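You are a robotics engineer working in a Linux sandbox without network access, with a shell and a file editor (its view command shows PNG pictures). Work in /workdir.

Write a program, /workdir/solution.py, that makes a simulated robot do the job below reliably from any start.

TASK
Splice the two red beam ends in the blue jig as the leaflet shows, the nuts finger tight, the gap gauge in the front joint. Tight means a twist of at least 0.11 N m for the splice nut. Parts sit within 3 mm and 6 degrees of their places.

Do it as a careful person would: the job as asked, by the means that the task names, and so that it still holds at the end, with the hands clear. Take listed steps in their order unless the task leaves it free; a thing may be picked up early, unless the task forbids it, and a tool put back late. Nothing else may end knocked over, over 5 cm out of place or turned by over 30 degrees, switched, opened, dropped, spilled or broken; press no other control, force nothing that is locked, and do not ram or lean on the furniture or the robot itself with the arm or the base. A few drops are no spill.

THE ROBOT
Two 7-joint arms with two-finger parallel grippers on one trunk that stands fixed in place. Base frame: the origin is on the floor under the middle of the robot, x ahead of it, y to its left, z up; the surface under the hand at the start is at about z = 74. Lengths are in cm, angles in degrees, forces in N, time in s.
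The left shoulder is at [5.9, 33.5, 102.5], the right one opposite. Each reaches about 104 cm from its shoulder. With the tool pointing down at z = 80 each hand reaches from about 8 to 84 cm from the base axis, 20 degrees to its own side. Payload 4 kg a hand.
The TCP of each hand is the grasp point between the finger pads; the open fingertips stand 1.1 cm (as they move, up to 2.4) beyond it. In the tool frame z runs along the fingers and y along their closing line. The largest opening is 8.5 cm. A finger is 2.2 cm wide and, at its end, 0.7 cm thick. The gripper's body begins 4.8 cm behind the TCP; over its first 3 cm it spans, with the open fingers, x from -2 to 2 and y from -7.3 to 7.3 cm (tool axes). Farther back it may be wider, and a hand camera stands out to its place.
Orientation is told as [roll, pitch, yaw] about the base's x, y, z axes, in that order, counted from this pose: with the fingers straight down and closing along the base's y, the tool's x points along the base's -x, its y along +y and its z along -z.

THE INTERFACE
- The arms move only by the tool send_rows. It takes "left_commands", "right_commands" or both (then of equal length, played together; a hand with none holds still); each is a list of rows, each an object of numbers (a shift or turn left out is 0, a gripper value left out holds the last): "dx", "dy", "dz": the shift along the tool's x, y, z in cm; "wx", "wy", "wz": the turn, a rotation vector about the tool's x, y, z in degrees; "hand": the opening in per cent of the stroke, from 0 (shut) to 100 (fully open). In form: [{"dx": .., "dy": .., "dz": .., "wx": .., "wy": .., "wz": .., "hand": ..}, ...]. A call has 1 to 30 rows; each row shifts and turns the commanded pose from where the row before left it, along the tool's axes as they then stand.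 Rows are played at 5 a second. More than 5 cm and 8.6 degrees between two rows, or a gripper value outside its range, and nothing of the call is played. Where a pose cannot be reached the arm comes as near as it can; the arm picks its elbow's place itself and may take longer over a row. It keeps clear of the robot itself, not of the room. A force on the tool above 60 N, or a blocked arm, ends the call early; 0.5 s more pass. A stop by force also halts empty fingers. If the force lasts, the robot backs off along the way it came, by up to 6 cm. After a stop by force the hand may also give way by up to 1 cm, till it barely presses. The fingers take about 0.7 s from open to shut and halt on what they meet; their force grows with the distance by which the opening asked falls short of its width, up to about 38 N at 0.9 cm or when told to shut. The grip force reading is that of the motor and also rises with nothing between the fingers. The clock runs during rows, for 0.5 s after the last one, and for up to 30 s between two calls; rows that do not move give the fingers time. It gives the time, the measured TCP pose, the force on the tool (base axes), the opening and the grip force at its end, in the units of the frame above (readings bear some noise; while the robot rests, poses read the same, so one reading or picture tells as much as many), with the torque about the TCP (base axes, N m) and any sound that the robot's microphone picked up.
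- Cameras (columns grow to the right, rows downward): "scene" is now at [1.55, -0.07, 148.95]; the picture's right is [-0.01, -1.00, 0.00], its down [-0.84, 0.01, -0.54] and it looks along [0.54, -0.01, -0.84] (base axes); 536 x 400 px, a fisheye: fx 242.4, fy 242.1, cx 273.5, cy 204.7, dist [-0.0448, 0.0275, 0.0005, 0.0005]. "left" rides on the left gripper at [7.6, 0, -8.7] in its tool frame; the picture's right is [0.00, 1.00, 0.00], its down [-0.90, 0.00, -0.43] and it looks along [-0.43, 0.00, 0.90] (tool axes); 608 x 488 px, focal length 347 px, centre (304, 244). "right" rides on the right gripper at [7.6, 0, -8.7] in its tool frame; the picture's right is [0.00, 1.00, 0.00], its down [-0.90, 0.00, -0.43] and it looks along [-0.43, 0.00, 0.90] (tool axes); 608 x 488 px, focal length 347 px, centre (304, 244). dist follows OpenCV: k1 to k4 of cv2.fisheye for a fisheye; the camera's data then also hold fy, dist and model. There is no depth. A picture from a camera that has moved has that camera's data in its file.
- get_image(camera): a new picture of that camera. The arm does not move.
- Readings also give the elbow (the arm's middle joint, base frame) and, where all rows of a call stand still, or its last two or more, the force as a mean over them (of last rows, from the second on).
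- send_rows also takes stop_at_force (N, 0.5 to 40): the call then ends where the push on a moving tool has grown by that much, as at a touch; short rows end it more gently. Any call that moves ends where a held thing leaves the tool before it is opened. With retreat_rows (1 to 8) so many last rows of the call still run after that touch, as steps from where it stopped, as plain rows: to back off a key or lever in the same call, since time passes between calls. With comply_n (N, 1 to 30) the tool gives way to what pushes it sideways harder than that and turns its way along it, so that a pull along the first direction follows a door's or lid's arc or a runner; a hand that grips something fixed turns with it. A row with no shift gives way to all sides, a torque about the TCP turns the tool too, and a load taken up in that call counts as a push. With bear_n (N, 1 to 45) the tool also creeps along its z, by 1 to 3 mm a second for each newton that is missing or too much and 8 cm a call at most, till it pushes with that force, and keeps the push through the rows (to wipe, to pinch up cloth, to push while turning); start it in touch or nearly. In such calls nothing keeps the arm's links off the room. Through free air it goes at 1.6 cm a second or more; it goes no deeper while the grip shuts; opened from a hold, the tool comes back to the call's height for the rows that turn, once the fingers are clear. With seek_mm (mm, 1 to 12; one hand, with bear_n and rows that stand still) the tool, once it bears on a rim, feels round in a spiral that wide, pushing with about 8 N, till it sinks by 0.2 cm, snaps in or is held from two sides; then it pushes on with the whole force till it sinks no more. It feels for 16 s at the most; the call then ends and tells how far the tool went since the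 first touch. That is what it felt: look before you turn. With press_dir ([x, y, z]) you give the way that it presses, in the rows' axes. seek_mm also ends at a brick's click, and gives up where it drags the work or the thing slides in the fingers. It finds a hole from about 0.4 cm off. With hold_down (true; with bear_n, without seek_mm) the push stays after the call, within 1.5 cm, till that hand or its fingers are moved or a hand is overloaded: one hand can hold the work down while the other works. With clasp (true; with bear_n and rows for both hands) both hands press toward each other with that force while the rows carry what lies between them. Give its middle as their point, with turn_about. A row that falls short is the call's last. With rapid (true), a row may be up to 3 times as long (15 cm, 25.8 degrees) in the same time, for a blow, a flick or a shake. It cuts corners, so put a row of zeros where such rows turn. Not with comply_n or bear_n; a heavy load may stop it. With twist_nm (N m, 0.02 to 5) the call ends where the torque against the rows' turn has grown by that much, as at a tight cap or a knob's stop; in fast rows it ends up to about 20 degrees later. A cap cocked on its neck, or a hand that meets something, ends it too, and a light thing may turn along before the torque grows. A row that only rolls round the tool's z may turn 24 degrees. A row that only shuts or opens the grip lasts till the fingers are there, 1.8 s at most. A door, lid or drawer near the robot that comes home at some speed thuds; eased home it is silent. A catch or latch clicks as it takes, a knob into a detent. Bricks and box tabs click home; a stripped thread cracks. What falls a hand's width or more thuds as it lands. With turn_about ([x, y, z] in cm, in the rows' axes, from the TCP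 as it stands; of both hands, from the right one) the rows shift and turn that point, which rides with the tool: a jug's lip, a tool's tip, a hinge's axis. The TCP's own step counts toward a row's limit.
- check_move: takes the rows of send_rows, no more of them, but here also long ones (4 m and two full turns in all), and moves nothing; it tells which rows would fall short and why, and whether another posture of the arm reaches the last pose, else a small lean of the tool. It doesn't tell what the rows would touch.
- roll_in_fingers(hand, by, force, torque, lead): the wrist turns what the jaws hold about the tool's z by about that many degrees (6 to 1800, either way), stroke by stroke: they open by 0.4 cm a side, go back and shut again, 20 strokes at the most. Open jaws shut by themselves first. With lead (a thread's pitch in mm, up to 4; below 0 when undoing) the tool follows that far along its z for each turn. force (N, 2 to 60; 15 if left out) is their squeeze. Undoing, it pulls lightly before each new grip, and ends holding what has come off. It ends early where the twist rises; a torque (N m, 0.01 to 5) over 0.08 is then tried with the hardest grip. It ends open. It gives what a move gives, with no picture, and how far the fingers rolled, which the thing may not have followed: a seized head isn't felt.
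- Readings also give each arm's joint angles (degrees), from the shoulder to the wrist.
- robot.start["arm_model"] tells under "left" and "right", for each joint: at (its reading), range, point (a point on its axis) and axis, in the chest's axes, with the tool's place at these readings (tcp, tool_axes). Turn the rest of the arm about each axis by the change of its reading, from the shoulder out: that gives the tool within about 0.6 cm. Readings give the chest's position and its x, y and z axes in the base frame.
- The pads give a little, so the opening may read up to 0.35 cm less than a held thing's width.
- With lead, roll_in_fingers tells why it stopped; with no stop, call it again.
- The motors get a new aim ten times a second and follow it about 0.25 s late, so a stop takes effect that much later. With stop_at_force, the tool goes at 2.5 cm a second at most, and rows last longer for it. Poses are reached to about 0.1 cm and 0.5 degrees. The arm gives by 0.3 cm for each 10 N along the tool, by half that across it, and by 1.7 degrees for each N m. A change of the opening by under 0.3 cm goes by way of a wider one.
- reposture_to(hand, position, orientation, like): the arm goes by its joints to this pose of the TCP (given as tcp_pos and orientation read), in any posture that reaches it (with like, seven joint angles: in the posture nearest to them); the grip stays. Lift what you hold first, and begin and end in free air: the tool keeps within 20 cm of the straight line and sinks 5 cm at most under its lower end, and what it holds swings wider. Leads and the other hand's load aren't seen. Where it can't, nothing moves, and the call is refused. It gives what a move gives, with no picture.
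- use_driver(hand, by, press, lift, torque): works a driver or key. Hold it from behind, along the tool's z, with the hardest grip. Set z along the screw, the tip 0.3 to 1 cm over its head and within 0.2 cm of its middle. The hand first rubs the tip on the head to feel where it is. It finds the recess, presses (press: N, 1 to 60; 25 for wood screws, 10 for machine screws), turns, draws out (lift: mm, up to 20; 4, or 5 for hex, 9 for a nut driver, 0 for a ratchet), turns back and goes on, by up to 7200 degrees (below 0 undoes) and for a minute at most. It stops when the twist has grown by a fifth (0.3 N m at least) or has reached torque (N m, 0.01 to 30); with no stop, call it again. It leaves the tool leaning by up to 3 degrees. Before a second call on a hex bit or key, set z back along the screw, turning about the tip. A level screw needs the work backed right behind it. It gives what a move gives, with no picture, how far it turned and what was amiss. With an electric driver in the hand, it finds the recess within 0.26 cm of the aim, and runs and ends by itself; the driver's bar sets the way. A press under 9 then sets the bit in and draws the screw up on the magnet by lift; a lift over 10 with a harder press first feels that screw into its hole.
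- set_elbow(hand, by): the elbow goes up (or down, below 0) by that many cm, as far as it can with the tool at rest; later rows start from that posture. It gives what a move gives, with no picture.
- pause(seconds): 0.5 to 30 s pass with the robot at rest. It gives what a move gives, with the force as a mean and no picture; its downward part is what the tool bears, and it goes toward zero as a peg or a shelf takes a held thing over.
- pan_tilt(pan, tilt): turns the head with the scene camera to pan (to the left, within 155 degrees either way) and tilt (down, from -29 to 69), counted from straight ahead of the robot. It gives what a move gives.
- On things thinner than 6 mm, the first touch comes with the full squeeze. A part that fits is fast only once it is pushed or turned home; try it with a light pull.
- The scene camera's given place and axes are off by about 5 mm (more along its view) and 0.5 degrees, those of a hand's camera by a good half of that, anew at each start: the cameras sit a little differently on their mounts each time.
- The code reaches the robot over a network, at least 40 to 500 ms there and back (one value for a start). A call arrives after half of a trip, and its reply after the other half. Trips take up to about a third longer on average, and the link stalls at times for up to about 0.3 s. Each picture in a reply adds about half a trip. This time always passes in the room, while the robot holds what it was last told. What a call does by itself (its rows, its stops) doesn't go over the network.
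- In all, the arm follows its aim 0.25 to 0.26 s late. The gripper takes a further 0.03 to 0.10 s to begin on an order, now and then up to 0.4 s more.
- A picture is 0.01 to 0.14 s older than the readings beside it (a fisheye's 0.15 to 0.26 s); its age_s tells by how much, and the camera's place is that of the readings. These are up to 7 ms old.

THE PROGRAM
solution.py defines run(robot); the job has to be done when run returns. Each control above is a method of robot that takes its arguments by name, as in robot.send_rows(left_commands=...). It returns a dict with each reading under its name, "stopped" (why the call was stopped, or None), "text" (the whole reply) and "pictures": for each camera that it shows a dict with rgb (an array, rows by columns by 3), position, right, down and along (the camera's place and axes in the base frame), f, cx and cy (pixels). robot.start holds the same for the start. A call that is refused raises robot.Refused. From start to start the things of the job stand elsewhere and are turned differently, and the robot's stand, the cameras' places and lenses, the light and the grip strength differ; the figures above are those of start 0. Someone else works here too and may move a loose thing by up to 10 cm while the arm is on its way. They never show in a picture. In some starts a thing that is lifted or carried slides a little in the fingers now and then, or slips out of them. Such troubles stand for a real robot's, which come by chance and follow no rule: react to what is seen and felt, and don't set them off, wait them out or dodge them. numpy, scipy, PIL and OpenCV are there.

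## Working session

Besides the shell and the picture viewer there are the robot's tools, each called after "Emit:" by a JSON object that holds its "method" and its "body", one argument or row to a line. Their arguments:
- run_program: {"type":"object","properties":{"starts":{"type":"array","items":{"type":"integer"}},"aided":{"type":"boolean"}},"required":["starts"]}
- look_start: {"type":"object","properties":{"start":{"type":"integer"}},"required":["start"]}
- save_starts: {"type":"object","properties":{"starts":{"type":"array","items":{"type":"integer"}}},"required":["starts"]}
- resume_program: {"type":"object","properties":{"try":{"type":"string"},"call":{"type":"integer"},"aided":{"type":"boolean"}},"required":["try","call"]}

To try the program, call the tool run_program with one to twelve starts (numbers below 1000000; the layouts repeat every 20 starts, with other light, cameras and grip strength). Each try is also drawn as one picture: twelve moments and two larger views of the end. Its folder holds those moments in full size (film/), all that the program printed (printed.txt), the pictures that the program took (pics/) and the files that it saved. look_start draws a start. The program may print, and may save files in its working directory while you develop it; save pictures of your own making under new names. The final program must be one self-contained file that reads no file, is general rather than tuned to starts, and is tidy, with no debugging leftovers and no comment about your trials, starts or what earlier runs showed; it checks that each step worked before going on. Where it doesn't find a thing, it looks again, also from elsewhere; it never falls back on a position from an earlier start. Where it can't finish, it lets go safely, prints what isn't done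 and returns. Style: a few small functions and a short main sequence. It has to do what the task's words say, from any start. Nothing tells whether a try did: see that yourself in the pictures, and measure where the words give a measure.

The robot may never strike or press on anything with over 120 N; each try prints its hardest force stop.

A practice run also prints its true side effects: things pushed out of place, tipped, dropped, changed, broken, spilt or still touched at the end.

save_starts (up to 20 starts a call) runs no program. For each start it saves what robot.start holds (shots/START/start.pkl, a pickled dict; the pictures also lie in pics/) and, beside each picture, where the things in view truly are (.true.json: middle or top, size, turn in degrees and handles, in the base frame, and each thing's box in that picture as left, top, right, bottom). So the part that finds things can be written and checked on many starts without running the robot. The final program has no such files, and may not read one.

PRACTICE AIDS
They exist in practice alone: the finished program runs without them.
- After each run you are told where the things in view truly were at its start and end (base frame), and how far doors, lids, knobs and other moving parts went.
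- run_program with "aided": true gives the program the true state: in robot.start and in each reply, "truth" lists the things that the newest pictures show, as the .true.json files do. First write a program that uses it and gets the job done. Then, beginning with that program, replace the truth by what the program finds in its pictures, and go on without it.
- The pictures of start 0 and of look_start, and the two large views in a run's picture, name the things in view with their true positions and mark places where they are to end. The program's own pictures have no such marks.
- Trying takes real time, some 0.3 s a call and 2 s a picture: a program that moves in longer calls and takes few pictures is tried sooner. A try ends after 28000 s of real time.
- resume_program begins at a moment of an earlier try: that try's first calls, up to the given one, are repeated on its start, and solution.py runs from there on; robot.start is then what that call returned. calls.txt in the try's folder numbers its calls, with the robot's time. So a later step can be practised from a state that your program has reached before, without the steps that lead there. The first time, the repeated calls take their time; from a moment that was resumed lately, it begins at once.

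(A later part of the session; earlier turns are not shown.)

```bash
cd /workdir && cat src/a_geom.py src/b_vision.py
```

```text
"""Beam splice: find every part by fitting its edges in the hand cameras, then stack the parts by touch.

Lengths are in cm, angles in degrees; poses are 4 x 4 matrices in the base frame.
"""
from collections import Counter, namedtuple
from contextlib import suppress
from itertools import product

import cv2
import numpy as np
from scipy import ndimage
from scipy.spatial.transform import Rotation

TABLE = 74.0
HOLES = (7.05, 2.45, -2.45, -7.05)  # along the jig
THREAD = 1.05  # how far a nut runs down its bolt
PITCH = 1.75  # mm
TWIST = 0.16  # N m: finger tight, with a margin


# ---------------------------------------------------------------- poses

def shift(x=0.0, y=0.0, z=0.0):
    pose = np.eye(4)
    pose[:3, 3] = x, y, z
    return pose


def turn(x=0.0, y=0.0, z=0.0):
    pose = np.eye(4)
    pose[:3, :3] = cv2.Rodrigues(np.radians([x, y, z]))[0]
    return pose


def rotvec(pose):
    return Rotation.from_matrix(pose[:3, :3]).as_rotvec(degrees=True)


def moved(pose, points):
    return points @ pose[:3, :3].T + pose[:3, 3]


def placed(pose, position):
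    pose = pose.copy()
    pose[:3, 3] = position
    return pose


def yaw_of(pose):
    return np.degrees(np.arctan2(-pose[0, 1], pose[1, 1]))


def tilt_of(pose):
    return np.degrees(np.arccos(np.clip(pose[2, 2], -1, 1)))


def wrap(angle, period=360.0):
    return (angle + period / 2) % period - period / 2


def unit(vectors):
    return vectors / (norm(vectors, axis=-1, keepdims=True) + 1e-9)


def apart(a, b):
    return norm(a[:2, 3] - b[:2, 3])


def raised(places, height):
    return np.insert(places, 2, height, axis=-1)


def grid(*axes):
    return np.stack(np.meshgrid(*axes, indexing="ij"), -1).reshape(-1, len(axes))


inv, norm = np.linalg.inv, np.linalg.norm
DOWN = turn(y=180)


# ---------------------------------------------------------------- shapes

class Prism:
    """A convex outline drawn up from z = low to z = high."""

    def __init__(self, outline, low, high):
        self.outline, self.low, self.high = np.array(outline, float), low, high
        self.sides = np.roll(self.outline, -1, 0) - self.outline
        self.normals = unit(self.sides[:, ::-1] * [1, -1])
        self.offsets = (self.normals * self.outline).sum(1)
        self.middle = self.outline.mean(0)
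        self.radius = norm(self.outline[0] - self.middle) if len(outline) > 8 else None

    def distance(self, points):
        x, y, z = points[..., 0], points[..., 1], points[..., 2]
        if self.radius:
            walls = [np.hypot(x - self.middle[0], y - self.middle[1]) - self.radius]
        else:
            walls = [x * n[0] + y * n[1] - d for n, d in zip(self.normals, self.offsets)]
        return np.maximum.reduce(walls + [self.low - z, z - self.high])

    def edges(self, step):
        """Rows of point, direction and radius; a radius marks the outline of a round wall."""
        def spread(length):
            count = max(1, round(length / step))
            return (np.arange(count) + 0.5) / count
        heights = self.low + (self.high - self.low) * spread(self.high - self.low)
        rows = [[*(corner + t * side), z, *unit(side), 0, 0] for corner, side in zip(self.outline, self.sides)
                for t in spread(norm(side)) for z in (self.low, self.high)]
        if self.radius:
            return rows + [[*self.middle, z, 0, 0, 1, r] for z in heights for r in (self.radius, -self.radius)]
        return rows + [[*corner, z, 0, 0, 1, 0] for corner in self.outline for z in heights]


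def box(length, width, low, high, x=0.0, y=0.0):
    return Prism(np.array([[1, 1], [-1, 1], [-1, -1], [1, -1]]) * [length / 2, width / 2] + [x, y], low, high)


def disc(width, low, high, x=0.0, y=0.0, corners=20):
    angles = np.arange(corners) * 2 * np.pi / corners
    radius = width / 2 / np.cos(np.pi / corners)
    return Prism(radius * np.c_[np.cos(angles), np.sin(angles)] + [x, y], low, high)


def hexagon(width, low, high, x=0.0, y=0.0):
    return disc(width, low, high, x, y, 6)


def screw(width, low, x, y):
    return disc(width, low, low + 0.2, x, y, 12), disc(0.68 * width, low + 0.2, low + 0.42 * width, x, y, 9)


class Shape:
    """Prisms with holes; period is the turn about z after which the shape looks the same."""

    def __init__(self, name, solids, holes=(), period=360, step=0.3):
        self.name, self.solids, self.holes, self.period, self.step = name, solids, holes, period, step
        rows = [row for prism in solids for row in prism.edges(step)]
        rows += [row for prism in holes for row in prism.edges(0.3) if not row[5]]
        rows = np.array(rows)
        self.points, self.directions, self.radii = rows[:, :3], rows[:, 3:6], rows[:, 6:]
        self.size = norm(self.points, axis=1).max()
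        self.small = self.size < 3

    def distance(self, points):
        inside = np.minimum.reduce([prism.distance(points) for prism in self.solids])
        return np.maximum.reduce([inside] + [-prism.distance(points) for prism in self.holes])

    def foot(self, pose):
        """How far the lowest point lies under the middle."""
        return -(self.points @ pose[2, :3]).min()

    def hides(self, points, eye):
        reach = np.geomspace(0.08, min(1.5 * self.size, 7), 12)[:, None, None]
        return (self.distance(points + reach * unit(eye - points)) < -0.012).any(0)

    def seen_from(self, eye):
        """The points and directions of the edges that an eye sees, all in the shape's own frame."""
        points = self.points + self.radii * unit(np.cross(self.directions, eye - self.points))
        seen = ~self.hides(points, eye)
        return points[seen], self.directions[seen]


BOLT = Shape("bolt", [hexagon(1.88, -1.88, -1.13), disc(1.08, -1.13, 1.88)], period=60)
NUT = Shape("nut", [hexagon(1.88, -0.5, 0.5)], [disc(1.26, -0.5, 0.5)], 60)
WASHER = Shape("washer", [disc(2.4, -0.12, 0.12, corners=28)], [disc(1.35, -0.12, 0.12)], 15)
PLATE = Shape("cover plate", [box(5, 18.4, -0.3, 0.3)], [disc(1.35, -0.3, 0.3, y=y) for y in HOLES], 180, 0.6)
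BEAM = Shape("beam end", [box(0.55, 9, -2.75, 2.75, x) for x in (4.725, -4.725)] + [box(9.4, 9, -0.2, 0.2)],
             [disc(1.35, -0.2, 0.2, y=y) for y in (2.3, -2.3)], 180, 0.6)
GAUGE = Shape("gap gauge", [box(1.7, 3.2, -1.4, 1.4)], [box(0.66, 3.2, -1.4, 0)], 180)
JIG = Shape("jig", [box(13.95, 24.95, 0, 0.95), box(4.35, 18.95, 0.95, 2.9)]
            + [part for x, y in grid([5.7, -5.7], [11.2, -11.2]) for part in screw(1.5, 1, x, y)],
            [hexagon(2.05, 2.25, 2.9, y=y) for y in HOLES], 180, 0.8)
BOARD = Shape("board", [box(19, 23, 0, 0.8), *screw(1.05, 0.8, 8.7, 10.7), *screw(1.05, 0.8, -8.7, -10.7)]
              + [box(2.5, 1.5, 0.8, 1.6, -6.2, y) for y in (7.5, 2.5, -2.5, -7.5)], step=0.8)
RACK = Shape("rack", [box(15, 14.4, 0, 0.6), box(14, 1.6, 0.6, 2, y=4.65), box(14, 1.6, 0.6, 2, y=-4.65),
                      *screw(1.05, 0.6, 0, 0)], period=180, step=0.8)
LEAFLET = Shape("leaflet", [box(30, 45, -6, 0, x=15)], step=3)

# The ways in which a part may lie: its tilt and the step in which its heading is tried.
RESTS = {
    BOLT: [turn(z=a) for a in range(0, 60, 12)] + [turn(z=a) @ shift(y=-0.6) @ turn(x=97) for a in range(0, 360, 12)],
    NUT: [turn(z=a) for a in range(0, 60, 12)] + [turn(z=a) @ turn(x=34) for a in range(0, 360, 18)]
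    + [turn(z=a) @ turn(x=90) for a in range(0, 180, 15)],
    WASHER: [turn()] + [turn(z=a) @ turn(x=27) for a in range(0, 360, 30)],
    GAUGE: [turn(z=a) @ rest for rest in (turn(), turn(y=90), turn(x=90)) for a in range(0, 360, 10)][18:],
    PLATE: [turn(z=a) @ shift(y=y) for y in HOLES for a in range(0, 180, 4)],
    BEAM: [turn(z=a) for a in range(0, 180, 5)],
    BOARD: [turn(z=a) for a in range(-24, 25, 3)],
    RACK: [turn(z=a) for a in range(-24, 25, 3)],
}
ASKEW = [turn(z=a) @ turn(x=b) @ turn(y=c) for a, b, c in grid(range(0, 180, 6), [*range(-40, 41, 10), 90], range(0, 180, 15))]


# ---------------------------------------------------------------- the hand's own shape

def finger_reach(width):
    """How far the fingertips stand beyond the TCP at an opening."""
    return float(np.interp(width, [0, 1.3, 2.45, 3.2, 4.1, 5.05, 6, 7.2, 8.5],
                           [2.4, 2.43, 2.4, 2.33, 2.23, 2.09, 1.88, 1.56, 1.09]))


def finger_points(width, side):
    """Points on the skin of one finger and its links, in the tool frame."""
    ups = np.array([0, 0.4, 0.8, 1.2, 1.6, 2.2, 2.9, 3.6, 4.4, 5.4, 6.5])
    thick = np.interp(ups, [0, 0.4, 2.9, 3.6, 4.4, 6.5], [0.72, 1.3, 1.35, 1.5, 2.7, 3.3])
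    half = np.interp(ups, [3.6, 4.4, 6.5], [1.1, 1.5, 2.0])
    return np.array([[x * h, side * (width / 2 + y * t), finger_reach(width) - up]
                     for up, t, h in zip(ups, thick, half) for x, y in grid([-1, -0.5, 0, 0.5, 1], [0, 0.5, 1])])


# The gripper's body, the wrist and the camera, as the middles of balls.
BALL = 0.8
HAND_BODY = np.vstack([
    grid([-1.5, 0, 1.5], np.linspace(-6.8, 6.8, 10), [-5.3, -7.8]),
    np.vstack([raised(disc(8.2, 0, 0, corners=14).outline, z) for z in (-9, -10.6, -12.2, -14, -16, -19, -24, -31)]),
    grid([8], [-4.2, -2.1, 0, 2.1, 4.2], [-13, -18]),
    grid([-5.6], [-1, 1], [-8, -10, -12]),
    moved(shift(7.6, 0, -8.7) @ turn(y=-25.5), grid([-1.8, 0, 1.8], [-1.8, 0, 1.8], [0, -1.5, -3])),
])


# ---------------------------------------------------------------- pictures

def lookup(image, pixels, order=cv2.INTER_LINEAR):
    return cv2.remap(image, pixels.astype(np.float32), None, order)


def camera_pose(picture):
    return np.vstack([np.column_stack([picture[key] for key in ("right", "down", "along", "position")]), [0, 0, 0, 1]])


class View:
    """A picture of a hand camera, with its edges worked out and the fingers masked."""

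    def __init__(self, picture, arm):
        self.rgb, self.focus = picture["rgb"], picture["f"]
        self.centre = np.array([picture["cx"], picture["cy"]]) - 0.5
        self.tool, self.pose = arm.pose, arm.pose @ arm.mount
        free = np.ones(self.rgb.shape[:2], np.float32)
        free[-40:] = 0
        for side in (1, -1):
            for section in np.lib.stride_tricks.sliding_window_view(finger_points(arm.width, side), (30, 3))[::15, 0]:
                cv2.fillConvexPoly(free, cv2.convexHull(self.project(moved(arm.pose, section)).astype(np.int32)), 0)
        self.free = cv2.erode(free, np.ones((9, 9)), borderValue=0)
        smooth = cv2.GaussianBlur(np.sqrt(self.rgb.astype(np.float32) + 8) * 20, (0, 0), 0.8)
        self.gx, self.gy = cv2.Scharr(smooth, -1, 1, 0) / 32, cv2.Scharr(smooth, -1, 0, 1) / 32
        doubled = np.dstack([(self.gx ** 2 - self.gy ** 2).sum(2), (2 * self.gx * self.gy).sum(2)])
        power = norm(doubled, axis=2)
        floor = max(10 * np.median(power[self.free > 0]), 14)
        self.lines = doubled * (self.free / (power + floor + 0.7 * cv2.GaussianBlur(power, (0, 0), 1.5)))[..., None]
        self.blurs = {0: self.lines}

    def project(self, points):
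        local = (points - self.pose[:3, 3]) @ self.pose[:3, :3]
        return self.centre + self.focus * local[..., :2] / np.maximum(local[..., 2:], 0.1)

    def shows(self, points):
        return lookup(self.free, self.project(points).reshape(1, -1, 2))[0] > 0.99

    def field(self, blur):
        """Edge directions as doubled angles, so that dark-to-bright equals bright-to-dark."""
        if blur not in self.blurs:
            self.blurs[blur] = cv2.GaussianBlur(self.lines, (0, 0), blur)
        return self.blurs[blur]

    def overlook(self, things):
        """Masks the edges of known things, so that they are not taken for something else."""
        for thing in things:
            if thing.shape is LEAFLET:
                continue
            points, normals = self.outline(thing.shape, thing.pose)
            if thing.shape is BOARD:
                bare = abs(points).max(1) > 8.4
                points, normals = points[bare], normals[bare]
            points = moved(thing.pose, points)
            half = 0.55 * thing.shape.step * self.focus / norm(points - self.pose[:3, 3], axis=1, keepdims=True)
            middles, along = self.project(points), half * normals[:, ::-1] * [1, -1]
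            cv2.polylines(self.free, np.stack([middles - along, middles + along], 1).round().astype(np.int32), False, 0, 3)
        self.lines *= self.free[..., None]
        self.blurs = {0: self.lines}
        return self

    def outline(self, shape, pose, others=()):
        """The shape's visible edge points in its own frame, with their normals in the picture."""
        eye = self.pose[:3, 3]
        points, directions = shape.seen_from(moved(inv(pose), eye))
        for other in others:
            seen = ~other.shape.hides(moved(inv(other.pose) @ pose, points), moved(inv(other.pose), eye))
            points, directions = points[seen], directions[seen]
        along = self.project(moved(pose, points + 0.01 * directions)) - self.project(moved(pose, points))
        long = norm(along, axis=1) > 0.003 * self.focus / norm(eye - pose[:3, 3])
        return points[long], unit(along[long])[:, ::-1] * [1, -1]

    def nearest_edges(self, shape, pose, reach, others=()):
        """Edge points of the shape, the picture's edges within reach pixels of them, and the normals."""
        points, normals = self.outline(shape, pose, others)
        if not len(points):
            return points, normals, normals
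        pixels, steps = self.project(moved(pose, points)), np.arange(-reach - 0.5, reach + 0.6, 0.5)
        across = pixels[:, None] + steps[:, None] * normals[:, None]
        gx, gy = lookup(self.gx, across, cv2.INTER_CUBIC), lookup(self.gy, across, cv2.INTER_CUBIC)
        slope = norm(gx * normals[:, None, :1] + gy * normals[:, None, 1:], axis=2)
        aligned = (slope ** 2 > 0.75 * (gx ** 2 + gy ** 2).sum(2))[:, 1:-1]
        before, at, after = slope[:, :-2], slope[:, 1:-1], slope[:, 2:]
        merit = (aligned & (at >= before) & (at > after) & (at > 2.5)) * at / (at + 10) * np.exp(-(steps[1:-1] / reach) ** 2)
        offsets = steps[1:-1] + 0.25 * (before - after) / np.minimum(before - 2 * at + after, -1e-6)
        found = pixels + np.take_along_axis(offsets, merit.argmax(1)[:, None], 1) * normals
        good = (merit.max(1) > 0) & self.shows(moved(pose, points))
        return points[good], found[good], normals[good]


# ---------------------------------------------------------------- fitting shapes to pictures

class Thing:
    """A shape at a pose. The score is the share of its edges that were seen, or 1 if it stays where it is."""

    def __init__(self, shape, pose, score=1.0):
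        self.shape, self.pose, self.score = shape, pose, score

    def distance(self, points):
        return self.shape.distance(moved(inv(self.pose), points))


def agreement(shape, pose, views, offsets=np.zeros((1, 3)), blur=0, others=()):
    """For each offset of the pose, the share of the shape's edges that the pictures show."""
    total, weight, thin = 0.0, 0.0, len(shape.points) // 110 + 1 if blur else 1
    for view in views:
        points, normals = view.outline(shape, pose, others)
        if len(points):
            pixels = view.project(moved(pose, points[::thin]) + offsets[:, None])
            nx, ny = normals[::thin].T
            field = lookup(view.field(blur), pixels)
            total = total + field[..., 0] @ (nx * nx - ny * ny) + field[..., 1] @ (2 * nx * ny)
            weight = weight + lookup(view.free, pixels).sum(1)
    return total / np.maximum(weight, 0.25 * len(views) * len(shape.points) / thin + 1) + np.zeros(len(offsets))


def solve(errors, count, scale, stiffness):
    """A few robust Gauss-Newton steps from zero; stiffness holds back what the errors leave open."""
    start = errors(np.zeros(count))
    slopes = np.column_stack([(errors(step) - start) / 1e-3 for step in np.eye(count) * 1e-3])
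    change = np.zeros(count)
    for _ in range(5):
        weighted = slopes.T / (1 + ((start + slopes @ change) / scale) ** 2)
        change = -np.linalg.solve(weighted @ slopes + np.diag(stiffness), weighted @ start)
    return change


def nudged(pose, change):
    return placed(turn(*change[3:6]) @ pose, pose[:3, 3] + change[:3])


def misfit(views, pose, edges):
    return np.concatenate([((view.project(moved(pose, points)) - found) * normals).sum(1)
                           for view, (points, found, normals) in zip(views, edges)])


FREE = np.array([20, 20, 20, 0.03, 0.03, 0.03])
LEVEL = np.array([20, 20, 1e12, 1e12, 1e12, 0.03])
PINCHED = np.array([100, 2e4, 100, 3, 0.1, 0.1])


def fit(shape, pose, views, stiffness=FREE, reaches=(5, 4, 3, 2, 2), others=()):
    """The pose drawn onto the pictures' edges."""
    for reach in reaches:
        edges = [view.nearest_edges(shape, pose, reach, others) for view in views]
        pose = nudged(pose, solve(lambda c: misfit(views, nudged(pose, c), edges), 6, reach / 4, stiffness))
    return Thing(shape, pose, float(agreement(shape, pose, views, others=others)[0]))


def search(shape, poses, views, offsets, blur, keep=1, others=()):
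    """The best few of the poses, each at the best of the offsets."""
    found = []
    for pose in poses:
        scores = agreement(shape, pose, views, offsets, blur, others)
        found.append((scores.max(), shift(*offsets[scores.argmax()]) @ pose))
    return [pose for _, pose in sorted(found, key=lambda item: -item[0])[:keep]]


def around(reach, step, heights=(0,)):
    steps = np.arange(-reach, reach + step / 2, step)
    return grid(steps, steps, heights)


def best(things):
    return max(things, key=lambda thing: thing.score, default=None)


def fit_mount(views, mount, jig):
    """The camera's true seat on the hand and the jig's pose, from pictures taken from all sides."""
    def seat(change):
        for view in views:
            view.pose = view.tool @ nudged(mount, change)
        return nudged(mount, change)

    def errors(change):
        seat(change[6:])
        return misfit(views, nudged(jig, change), edges)

    edges = []
    for view in views:
        own = search(JIG, [jig @ turn(z=yaw) for yaw in (-1.5, 0, 1.5)], [view], around(1.5, 0.15), 1.5)[0]
        edges.append(view.nearest_edges(JIG, fit(JIG, own, [view], FREE * 300).pose, 2))
    for reach in (4, 3, 2, 2, 2):
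        change = solve(errors, 12, 3 if reach == 4 else reach / 5, np.r_[LEVEL, FREE])
        jig, mount = nudged(jig, change), seat(change[6:])
        edges = [view.nearest_edges(JIG, jig, reach) for view in views]
    return mount, Thing(JIG, jig, float(agreement(JIG, jig, views)[0]))
```

```bash
cd /workdir && cat src/c_find.py src/d_arm.py
```

```text
# ---------------------------------------------------------------- finding things on the table

CELL = 0.4
SURE, LIKELY = 0.38, 0.3
FASTENERS = (BOLT, NUT, WASHER)
COUNTS = {BOLT: 4, NUT: 4, WASHER: 4, PLATE: 2, BEAM: 2, GAUGE: 1, BOARD: 1, RACK: 1}


def clearance(things, points):
    """The least distance of the points from the table and the things."""
    near = [(thing, points[norm(points - thing.pose[:3, 3], axis=1) < thing.shape.size + 4]) for thing in things]
    return min([points[:, 2].min() - TABLE] + [thing.distance(some).min() for thing, some in near if len(some)])


def floors(shape, things, spot):
    """The heights on which a shape may lie at and around a spot."""
    if shape in (BOARD, RACK):
        return np.array([TABLE])
    heights = TABLE + np.arange(0, 7, 0.05)
    columns = (around(0.9 if shape.small else 5.4, 0.9, heights - 0.025) + [*spot[:2], 0]).reshape(-1, len(heights), 3)
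    near = [thing for thing in things if thing.shape is not LEAFLET and thing.distance(spot) < 9]
    solid = np.any([columns[..., 2] < TABLE] + [thing.distance(columns) < 0 for thing in near], axis=0)
    return np.union1d((solid * heights).max(1), [TABLE, TABLE + 2] if shape is PLATE else [])


def screens(things, spot):
    """The large things that may hide a part of what lies at a spot."""
    return [thing for thing in things if thing.shape in (PLATE, BEAM) and norm(thing.pose[:3, 3] - spot) < 13]


def nearest_views(views, spot, count):
    seeing = [view for view in views if view.shows(around(1, 1) + spot).mean() > 0.3]
    return sorted(seeing, key=lambda view: norm(view.pose[:3, 3] - spot))[:count]


def refit(thing, views, known):
    """The thing fitted to the pictures; one that seems to lie level on what is known does so exactly."""
    shape, others = thing.shape, screens(known, thing.pose[:3, 3])
    free = fit(shape, thing.pose, views, others=others)
    if free.pose[2, 2] < 0 and shape not in (BOLT, GAUGE):
        free.pose = free.pose @ turn(x=180)
    spot, tilt = free.pose[:3, 3], tilt_of(free.pose)
    rise = min(floors(shape, known, spot) + shape.foot(turn()) - spot[2], key=abs)
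    if tilt < 22 and abs(rise) < 0.5:
        level = fit(shape, shift(*spot) @ shift(z=rise) @ turn(z=yaw_of(free.pose)), views, LEVEL, (3, 2, 2), others)
        if level.score > free.score - 0.04 or tilt * shape.size < 8:
            return Thing(shape, level.pose, max(level.score, free.score) + 0.02)
    return free


def identify(shapes, spot, reach, views, known):
    """The one of the shapes that fits the pictures best within reach of a spot, resting on what is known."""
    found = []
    for shape in shapes:
        poses = [shift(spot[0], spot[1], shape.foot(rest)) @ rest for rest in RESTS[shape]]
        step, blur = (0.2, 1.3) if shape.small else (0.5, 3)
        offsets = around(reach, step, floors(shape, known, spot) - TABLE)
        for pose in search(shape, [shift(z=TABLE) @ pose for pose in poses], views, offsets, blur, 3, screens(known, spot)):
            found.append(refit(Thing(shape, pose), views, known))
    return best(thing for thing in found if not thing.shape.small
                or abs(clearance(known, moved(thing.pose, thing.shape.points))) < 0.28)


def identify_askew(shapes, spot, reach, views, known):
    """The large part that fits the pictures best within reach of a spot, however it has fallen."""
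    found = []
    for shape in shapes:
        poses = [shift(spot[0], spot[1], TABLE + shape.foot(rest)) @ rest for rest in ASKEW]
        for pose in search(shape, poses, views, around(reach, 0.8, range(7)), 5, 24):
            found.append(fit(shape, pose, views, FREE, (12, 10, 8, 6, 5, 4, 3), screens(known, spot)))
    return refit(best(found), views, known)


def commonest(rgb):
    """The colour of the table: the middle one of the duller and darker colours."""
    colours = rgb[rgb.sum(2) > 30].astype(float)
    vivid = np.ptp(colours, axis=1)
    return np.median(colours[vivid <= np.median(vivid)], axis=0)


def colour_masks(rgb):
    """Which places show which material; the table's grey is 1."""
    red, green, blue = np.moveaxis(rgb, 2, 0)
    return {JIG: (blue > 1.6 * red) & (blue > 0.6),
            BEAM: (red > 1.5 * green) & (green < 1.5 * blue) & (red > 0.4),
            GAUGE: (green > 2 * blue) & (red < 1.5 * green) & (green > 0.7),
            BOARD: (red > 1.33 * blue) & (red < 1.5 * green) & (green < 2 * blue) & (red > 0.5),
            LEAFLET: np.minimum(red, blue) > 1.35}


def area(pose, xs, ys):
    """The middles of small square cells that cover a rectangle around a pose."""
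    return np.dstack(np.meshgrid(np.arange(*xs, CELL), np.arange(*ys, CELL), indexing="ij")) + pose[:2, 3]


def mosaic(views, points, value=lambda view: view.rgb):
    """What the pictures hold at the points; the nearest cameras count most."""
    weights = [(lookup(view.free, view.project(points)) * (30 / norm(points - view.pose[:3, 3], axis=2)) ** 10)[..., None]
               for view in views]
    total = sum(weight * np.atleast_3d(lookup(value(view), view.project(points))) for view, weight in zip(views, weights))
    return total / (sum(weights) + 1e-9)


def peaks(values, cells, width, least):
    """The spots where the values, averaged over a width, are greatest; the strongest first."""
    values = ndimage.gaussian_filter(values.astype(float), width / CELL / 3.5, mode="constant")
    tops = (values == ndimage.maximum_filter(values, 5)) & (values > least)
    return cells[tops][np.argsort(-values[tops])]


def clutter(view):
    """High where edges of all directions come together, as at a small part or a hole."""
    return cv2.GaussianBlur(norm(view.lines, axis=2), (0, 0), 7) - norm(view.field(7), axis=2)


def spot_jig(picture):
    """The rough pose of the jig, as the largest patch of blue that the head camera sees on the table."""
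    cells = area(shift(), (25, 95), (-50, 50))
    local = moved(inv(camera_pose(picture)), raised(cells, TABLE + 1))
    lens = np.array([[picture["f"], 0, picture["cx"]], [0, picture["fy"], picture["cy"]], [0, 0, 1]])
    pixels = cv2.fisheye.distortPoints(local[..., :2] / local[..., 2:], lens, np.array(picture["dist"], float))
    rgb = lookup(picture["rgb"], pixels)
    blue = colour_masks(rgb / commonest(rgb))[JIG]
    points = largest_patch(ndimage.binary_opening(ndimage.binary_fill_holes(blue), iterations=3), cells)
    if len(points) * CELL ** 2 < 200:
        return None
    middle, sides, yaw = cv2.minAreaRect(points.astype(np.float32))
    return shift(*middle, TABLE) @ turn(z=wrap(yaw + 90 * (sides[0] > sides[1]), 180))


def largest_patch(mask, cells):
    labels = ndimage.label(mask)[0]
    return cells[labels == np.bincount(labels.ravel(), minlength=2)[1:].argmax() + 1]


def materials(views, points):
    rgb = mosaic(views, points)
    return colour_masks(rgb / commonest(rgb))


def find_leaflet(views, jig):
    """The leaflet that leans behind the jig, by the line on which it stands."""
    cells = area(jig, (-20, 32), (-50, 50))
    rgb = mosaic(views, raised(cells, TABLE + 0.3))
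    white = colour_masks(rgb / commonest(rgb))[LEAFLET] & (cells[..., 0] > jig[0, 3] + 7)
    points, feet = largest_patch(ndimage.binary_closing(white), cells), []
    if len(points) * CELL ** 2 < 100:
        return []
    for yaw in np.arange(-35, 35, 0.5):
        local = points @ turn(z=yaw)[:2, :2]
        feet.append((local[local[:, 0] < np.percentile(local[:, 0], 0.2) + 1], yaw))
    foot, yaw = max(feet, key=lambda item: len(item[0]))
    pose = turn(z=yaw) @ shift(*np.median(foot, axis=0) - [0.6, 0], TABLE) @ turn(y=-63)
    sheet = area(shift(), (1, 14), (-35, 35))
    across = largest_patch(colour_masks(mosaic(views, moved(pose, raised(sheet, 0))) / commonest(rgb))[LEAFLET], sheet)[:, 1]
    return [Thing(LEAFLET, pose @ shift(y=(across.min() + across.max()) / 2))]


def behind(leaflet, spot):
    _, across, out = moved(inv(leaflet.pose), spot)
    return out < 0.5 and abs(across) < 22 - 0.3 * out


def overlap(a, b):
    return (norm(a.pose[:3, 3] - b.pose[:3, 3]) < 1.3 and a.shape.small and b.shape.small
            or b.distance(moved(a.pose, 0.8 * a.shape.points)).min() < -0.03)


def blocks(thing, seat):
    """Whether a thing lies under a seat or close beside it."""
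    shadow = raised(moved(thing.pose, thing.shape.points)[:, :2], seat.pose[2, 3])
    return seat.distance(shadow).min() < (1.5 if thing.shape.small else 0.5)


def gather(finder, shapes, spots, reach, views, known, least, most):
    """What lies at the spots, each thing once; the search ends when there are enough sure ones."""
    found = []
    for spot in spots:
        spot = np.r_[spot, TABLE + 1.5]
        taken = any(thing.distance(np.r_[spot[:2], thing.pose[2, 3]]) < 0.7
                    for thing in found + known if SURE < thing.score < 1)
        near = nearest_views(views, spot, 3)
        if taken or not near or any(behind(thing, spot) for thing in known if thing.shape is LEAFLET):
            continue
        thing = finder(shapes, spot, reach, near, known)
        rivals = [other for other in found + known
                  if thing and (other.score < 1 or other.shape is thing.shape) and overlap(thing, other)]
        if thing and thing.score > max([least] + [1 if other in known else other.score for other in rivals]):
            found = [other for other in found if other not in rivals] + [thing]
        if sum(thing.score > SURE + 0.1 for thing in found) >= most:
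            break
    return sorted(found, key=lambda thing: -thing.score)


def find_things(views, cells, known, doubted):
    """The things on the cells that the known ones lack; of a doubted shape, one more is looked for."""
    things = list(known)
    masks = materials(views, raised(cells, TABLE + 2))

    def missing(shape):
        return max(COUNTS[shape] - sum(thing.shape is shape and thing.score > SURE for thing in things),
                   shape is doubted and shape in FASTENERS)

    def cluttered(height, width=1.6, least=0.09):
        for view in views:
            view.overlook(things)
        return peaks(mosaic(views, raised(cells, TABLE + height), clutter)[..., 0], cells, width, least)

    def between_plates():
        plates = [thing.pose[:2, 3] for thing in things if thing.shape is PLATE]
        return [(a + b) / 2 for a, b in zip(plates, plates[1:])]

    for finder, shape, spots, reach, least in (
            (identify, BOARD, lambda: peaks(masks[BOARD], cells, 22, 0.35)[:2], 2.5, 0.25),
            (identify, BEAM, lambda: peaks(masks[BEAM], cells, 10, 0.4), 2.5, SURE),
            (identify_askew, BEAM, lambda: peaks(masks[BEAM], cells, 10, 0.4), 3.2, SURE),
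            (identify, GAUGE, lambda: peaks(masks[GAUGE], cells, 3, 0.3), 1.4, LIKELY),
            (identify, PLATE, lambda: sorted(cluttered(2.3), key=lambda spot: -spot[1]), 1, 0.45),
            (identify_askew, PLATE, lambda: cluttered(2.3, 14, 0.01)[:2], 5.6, SURE),
            (identify, RACK, between_plates, 3, 0.25)):
        if missing(shape):
            found = gather(finder, [shape], spots(), reach, views, things, least, missing(shape))[:missing(shape)]
            things += [Thing(shape, thing.pose) if shape in (BOARD, RACK) else thing for thing in found]
    for least in (SURE, 0.2):
        shapes = [shape for shape in FASTENERS if missing(shape)]
        if shapes:
            things += gather(identify, shapes, cluttered(1.3), 1.4, views, things, least, sum(map(missing, shapes)))
    return things[len(known):]


# ---------------------------------------------------------------- an arm

class Trouble(Exception):
    """Something did not go as planned."""


class Arm:
    """One arm with its camera; load is the thing in its fingers, in the tool frame."""

    def __init__(self, robot, side):
        self.robot, self.side, self.load, self.asked = robot, side, None, 8.5
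        self.shoulder = np.add(robot.start["chest position"], robot.start["arm_model"][side]["point"][1])
        self.sign = np.sign(self.shoulder[1])
        self.rest = shift(42, 52 * self.sign, 102) @ turn(z=90 * self.sign) @ DOWN
        self.read(robot.start)
        self.mount = inv(self.pose) @ camera_pose(robot.start["pictures"][side])

    def read(self, reply):
        told = shift(*reply[self.side + "_tcp_pos"])
        told[:3, :3] = Rotation.from_euler("xyz", reply[self.side + "_orientation"], degrees=True).as_matrix()
        self.pose = told @ DOWN
        self.width = reply[self.side + "_gripper_width"]
        self.flipped = reply[self.side + "_joint angles"][5] < 0
        return reply

    def call(self, control, **arguments):
        return self.read(getattr(self.robot, control)(hand=self.side, **arguments))

    def send(self, rows, **options):
        """Plays the rows; gives the reason if they were stopped."""
        for first in range(0, len(rows), 30):
            reply = self.read(self.robot.send_rows(**{self.side + "_commands": rows[first:first + 30]}, **options))
            if self.load and (self.width < self.asked + 0.15 or "left the tool" in (reply["stopped"] or "")):
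                lost, self.load = self.load, None
                raise Trouble(f"the {lost.shape.name} slipped out of the fingers")
            if reply["stopped"]:
                return reply["stopped"]
        return None

    def follow(self, poses, **options):
        steps = [inv(a) @ b for a, b in zip([self.pose] + poses, poses)]
        return self.send([dict(zip(("dx", "dy", "dz", "wx", "wy", "wz"), map(float, [*step[:3, 3], *rotvec(step)])))
                          for step in steps], **options)

    def grip(self, width):
        self.asked = width
        if abs(width - self.width) > 0.1:
            self.send([{"hand": float(np.clip(width / 8.5 * 100, 0, 100))}, {}])

    def look(self):
        self.send([{}])
        return View(self.robot.get_image(camera=self.side)["pictures"][self.side], self)

    def posture(self, pose):
        """With the elbow up: the distance from shoulder to wrist, the wrist's bend and its roll."""
        reach = pose[:3, 3] - 31 * pose[:3, 2] - self.shoulder
        span = norm(reach)
        along = min((span ** 2 + 42.1 ** 2 - 31.4 ** 2) / (2 * span), 42.1)
        up = unit(np.cross(reach, np.cross([0, 0, 1], reach)))
        forearm = unit(reach * (1 - along / span) - up * np.sqrt(42.1 ** 2 - along ** 2)) @ pose[:3, :3]
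        return span, np.degrees(np.arccos(forearm[2])), np.degrees(np.arctan2(-forearm[1], forearm[0]))

    def reaches(self, pose, stretch=0):
        span, bend, roll = self.posture(pose)
        before_trunk = pose[0, 3] - 31 * pose[0, 2] > 8 + max(0, abs(pose[1, 3] - self.shoulder[1]) - 52)
        return 28 < span < 70.5 + stretch and 15 < bend < 108 and abs(roll) < 150 and before_trunk

    def strain(self, pose):
        """Small where the wrist has little to roll, and the camera is on the robot's side."""
        roll = self.posture(pose)[2]
        return (abs(roll - self.posture(self.pose)[2]) + 1.5 * abs(abs(roll) - 100)) / 150

    def path(self, start, end, step=4.0):
        """Poses from start to end, turning the way that keeps the wrist within its range."""
        def parts(pose):
            lean = unit(np.cross([0, 0, -1], pose[:3, 2])) * (180 - tilt_of(pose))
            return np.r_[pose[:3, 3], lean, yaw_of(turn(*-lean) @ pose)]
        a, b = parts(start), parts(end)
        rolled = self.posture(start)[2] - self.posture(end)[2]
        b[6] = a[6] + rolled + wrap(b[6] - a[6] - rolled)
        count = int(np.ceil(max(norm((b - a)[:3]), norm((b - a)[3:]) / 1.75) / step - 1e-6))
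        return [shift(*s[:3]) @ turn(*s[3:6]) @ turn(z=s[6]) @ DOWN for s in np.linspace(a, b, count + 1)[1:]]

    def room(self, things, poses, width=None):
        """The least distance of the hand and its load from the things, over all of the poses."""
        points = np.vstack([finger_points(width or self.width, side) for side in (1, -1)])
        if self.load and not width:
            points = np.vstack([points, moved(self.load.pose, self.load.shape.points)])
        return min(clearance(things, np.vstack([moved(pose, some) for pose in poses])) - radius
                   for some, radius in ((points, 0), (HAND_BODY, BALL)))

    def travel(self, end, things):
        """Goes to a pose by the lowest way that is clear, if need be nearer to the robot."""
        def way(stops, step):
            return [pose for a, b in zip(stops, stops[1:]) for pose in self.path(a, b, step)] + [end]
        needed = min(2.5, self.room(things, [self.pose, end]) - 0.2)
        for rise, back in sorted(grid([0, 2, 4, 7, 11, 16], [0, 8, 16]), key=sum):
            a, b = shift(z=rise) @ self.pose, shift(z=rise) @ end
            stops = [self.pose, a, shift(x=-back) @ a, shift(x=-back) @ b, b, end]
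            if self.room(things, way(stops, 1.5)) >= needed:
                stopped = self.follow(way(stops, 3.0 if self.load else 4.0))
                if stopped or norm((end - self.pose)[:3, 3]) > 1 or norm(rotvec(inv(end) @ self.pose)) > 3:
                    raise Trouble(stopped or "the arm fell short")
                return
        raise Trouble("no clear way for the arm")

    def settle(self, pose):
        """Corrects the last fraction of a millimetre."""
        for _ in range(4):
            turned = norm(rotvec(inv(self.pose) @ pose)) > 0.45
            if apart(self.pose, pose) < 0.05 and not turned:
                break
            self.follow([pose if turned else placed(self.pose, pose[:3, 3])] * 2)

    def creep(self, pose, step, force):
        """Goes straight to a pose in steps of this length, and tells whether it was stopped twice at one place."""
        stops = []
        while self.follow(self.path(self.pose, pose, step) + [pose], stop_at_force=force):
            if len(stops) > 3 or stops and norm(self.pose[:3, 3] - stops[-1]) < 0.15:
                return True
            stops.append(self.pose[:3, 3])
        return False

    def rise(self, height):
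        end = shift(z=height) @ self.pose
        return self.follow(self.path(self.pose, end, 1.5) + [end])

    def park(self):
        self.call("reposture_to", position=self.rest[:3, 3].tolist(), orientation=[0, 0, float(yaw_of(self.rest))],
                  like=[-27, 15, 0, 97, 0, 68, 117])

    def heading(self, spot):
        return np.degrees(np.arctan2(spot[1] - self.shoulder[1], spot[0] - self.shoulder[0]))

    def look_from(self, spot, roll, height, things):
        """A picture from above a spot, leaning toward the shoulder as far as reach and room demand."""
        axis = unit(np.cross([0, 0, 1], self.shoulder - spot))
        for back, lean in grid([height, height + 5, height + 10], [0, 8, 16, 24, -8, -16, 32, 40, 48]):
            pose = shift(*spot) @ turn(*axis * lean) @ turn(z=self.heading(spot) + 180 - roll) @ DOWN @ shift(z=-back)
            if self.reaches(pose) and self.room(things, [pose]) > 3:
                self.travel(pose, things)
                return [self.look()]
        return []
```

```bash
cd /workdir && cat src/e_bench.py
```

```text
# ---------------------------------------------------------------- what is where

class Bench:
    """The arms and all that is known to be on the table: fixed things stay, loose ones may be moved."""

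    def __init__(self, robot):
        self.robot, self.arms = robot, [Arm(robot, "left"), Arm(robot, "right")]
        self.arm, self.jig, self.fixed, self.loose = None, None, [], []
        self.wanted, self.tried, self.gripped, self.surveys = None, [], [], 0

    def things(self, but=None):
        return self.fixed + [thing for thing in self.loose if thing is not but and thing.score > LIKELY]

    def use(self, arm):
        """Makes room for an arm by sending the other one to rest, where a flipped wrist is also righted."""
        if self.arm and (self.arm is not arm or arm.flipped):
            try:
                self.arm.travel(self.arm.rest, self.things())
            finally:
                if apart(self.arm.pose, self.arm.rest) < 10:
                    self.arm.park()
        self.arm = arm
        return arm

    def nearest_arm(self, spot):
        return min(self.arms, key=lambda arm: norm(arm.shoulder - spot) - 6 * (arm is self.arm))

    def find_jig(self):
        """Finds the jig, and measures on it how each camera sits on its hand."""
        for arm in self.arms:
            arm.park()
        for pan, tilt in ((0, 52), (15, 45), (-15, 60)):
            self.robot.pan_tilt(pan=pan, tilt=tilt)
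            self.robot.pause(seconds=0.5)
            rough = spot_jig(self.robot.get_image(camera="scene")["pictures"]["scene"])
            if rough is not None and all(self.calibrate(self.use(arm), rough) for arm in self.arms):
                return
        raise Trouble("the jig is not to be seen")

    def calibrate(self, arm, rough):
        self.fixed = [Thing(LEAFLET, rough @ shift(10, y) @ turn(y=-63)) for y in (-15, 15)]
        views = []
        for x, y, roll, height in ((0, 0, -130, 22), (-4, -9, -85, 13), (2, -9, -30, 20),
                                   (-2, 0, 30, 12), (2, 9, 90, 20), (-4, 9, 140, 13)):
            views += arm.look_from(rough[:3, 3] + [x, y * arm.sign, 0], roll, height, self.fixed)
        guess = search(JIG, [rough @ turn(z=yaw) for yaw in range(-8, 9, 2)], views, around(5, 0.4), 3)[0]
        arm.mount, jig = fit_mount(views, arm.mount, fit(JIG, guess, views, LEVEL, (8, 6, 5)).pose)
        self.jig = jig.pose
        self.fixed.append(Thing(JIG, jig.pose))
        return jig.score > LIKELY

    def survey(self, roll=140, height=19):
        """Looks over the whole table."""
        views = []
        for arm in sorted(self.arms, key=lambda arm: arm is not self.arm):
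            self.use(arm).grip(8.5)
            for x, y in ((-12, 6), (-12, 19), (-12, 32), (-12, 45), (7, 45), (7, 32), (7, 19), (7, 6)):
                views += arm.look_from(self.jig[:3, 3] + [x, y * arm.sign, 0], roll, height, self.things())
        if not self.loose:
            self.fixed = [thing for thing in self.fixed if thing.shape is not LEAFLET] + find_leaflet(views, self.jig)
        self.update(views, area(self.jig, (-22, 28), (-55, 55)))

    def inspect(self, spot):
        """Looks closely at a spot and its surroundings, from three sides."""
        arm = self.use(self.nearest_arm(spot))
        arm.grip(8.5)
        way = np.sign(arm.posture(arm.pose)[2])
        views = [view for roll in (140, 75, 10) for view in arm.look_from(spot, way * roll, 11, self.things())]
        if views:
            self.update(views, area(shift(*spot), (np.clip(self.jig[0, 3] - 22.5 - spot[0], -12, 0), 12), (-12, 12)))

    def update(self, views, cells):
        """Checks the loose things on the cells against the pictures, and adds what is new there."""
        kept = []
        for thing in self.loose:
            near = nearest_views(views, thing.pose[:3, 3], 3)
            if len(near) < 2 or norm(cells - thing.pose[:2, 3], axis=2).min() > CELL:
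                kept.append(thing)
            else:
                again = refit(thing, near, self.things(but=thing))
                kept += [again] * (again.score > max(SURE, 0.8 * thing.score))
        found = find_things(views, cells, self.fixed + [thing for thing in kept if thing.score > LIKELY],
                            self.wanted.shape if self.surveys else None)
        self.fixed += [thing for thing in found if thing.shape in (BOARD, RACK)]
        self.loose = kept + [thing for thing in found if thing not in self.fixed]

    def hints(self, seat):
        """The loose things to go for next: first those that lie in a seat's way, then those that may fill it."""
        def tries(thing):
            return sum(apart(thing.pose, pose) < 1.5 for pose in self.tried)
        fresh = [thing for thing in self.loose if thing.score > LIKELY and tries(thing) < 3]
        unsure = [thing for thing in self.loose if seat.shape in FASTENERS and thing.score < SURE and not tries(thing)]
        return sorted([thing for thing in fresh if thing.shape is seat.shape or blocks(thing, seat)] + unsure,
                      key=lambda thing: 0.1 * tries(thing) - thing.score - 0.3 * (thing.shape is seat.shape) - blocks(thing, seat))

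    def find(self, seat):
        """The part to take next for a seat, as seen from close by just now; when no hint is left, the table is surveyed anew."""
        if seat is not self.wanted:
            self.wanted, self.tried, self.gripped, self.surveys = seat, [], [], 0
        while (hints := self.hints(seat)[:10 - len(self.tried)]) or self.surveys < 3:
            if not hints:
                self.tried, self.surveys = [], self.surveys + 1
                self.survey(140 - 85 * self.surveys, 16)
                continue
            self.tried.append(hints[0].pose)
            self.inspect(hints[0].pose[:3, 3])
            part = best(thing for thing in self.loose
                        if apart(thing.pose, hints[0].pose) < 2 and (thing.shape is seat.shape or blocks(thing, seat)))
            if part and part.score > LIKELY:
                return part
        return None
```

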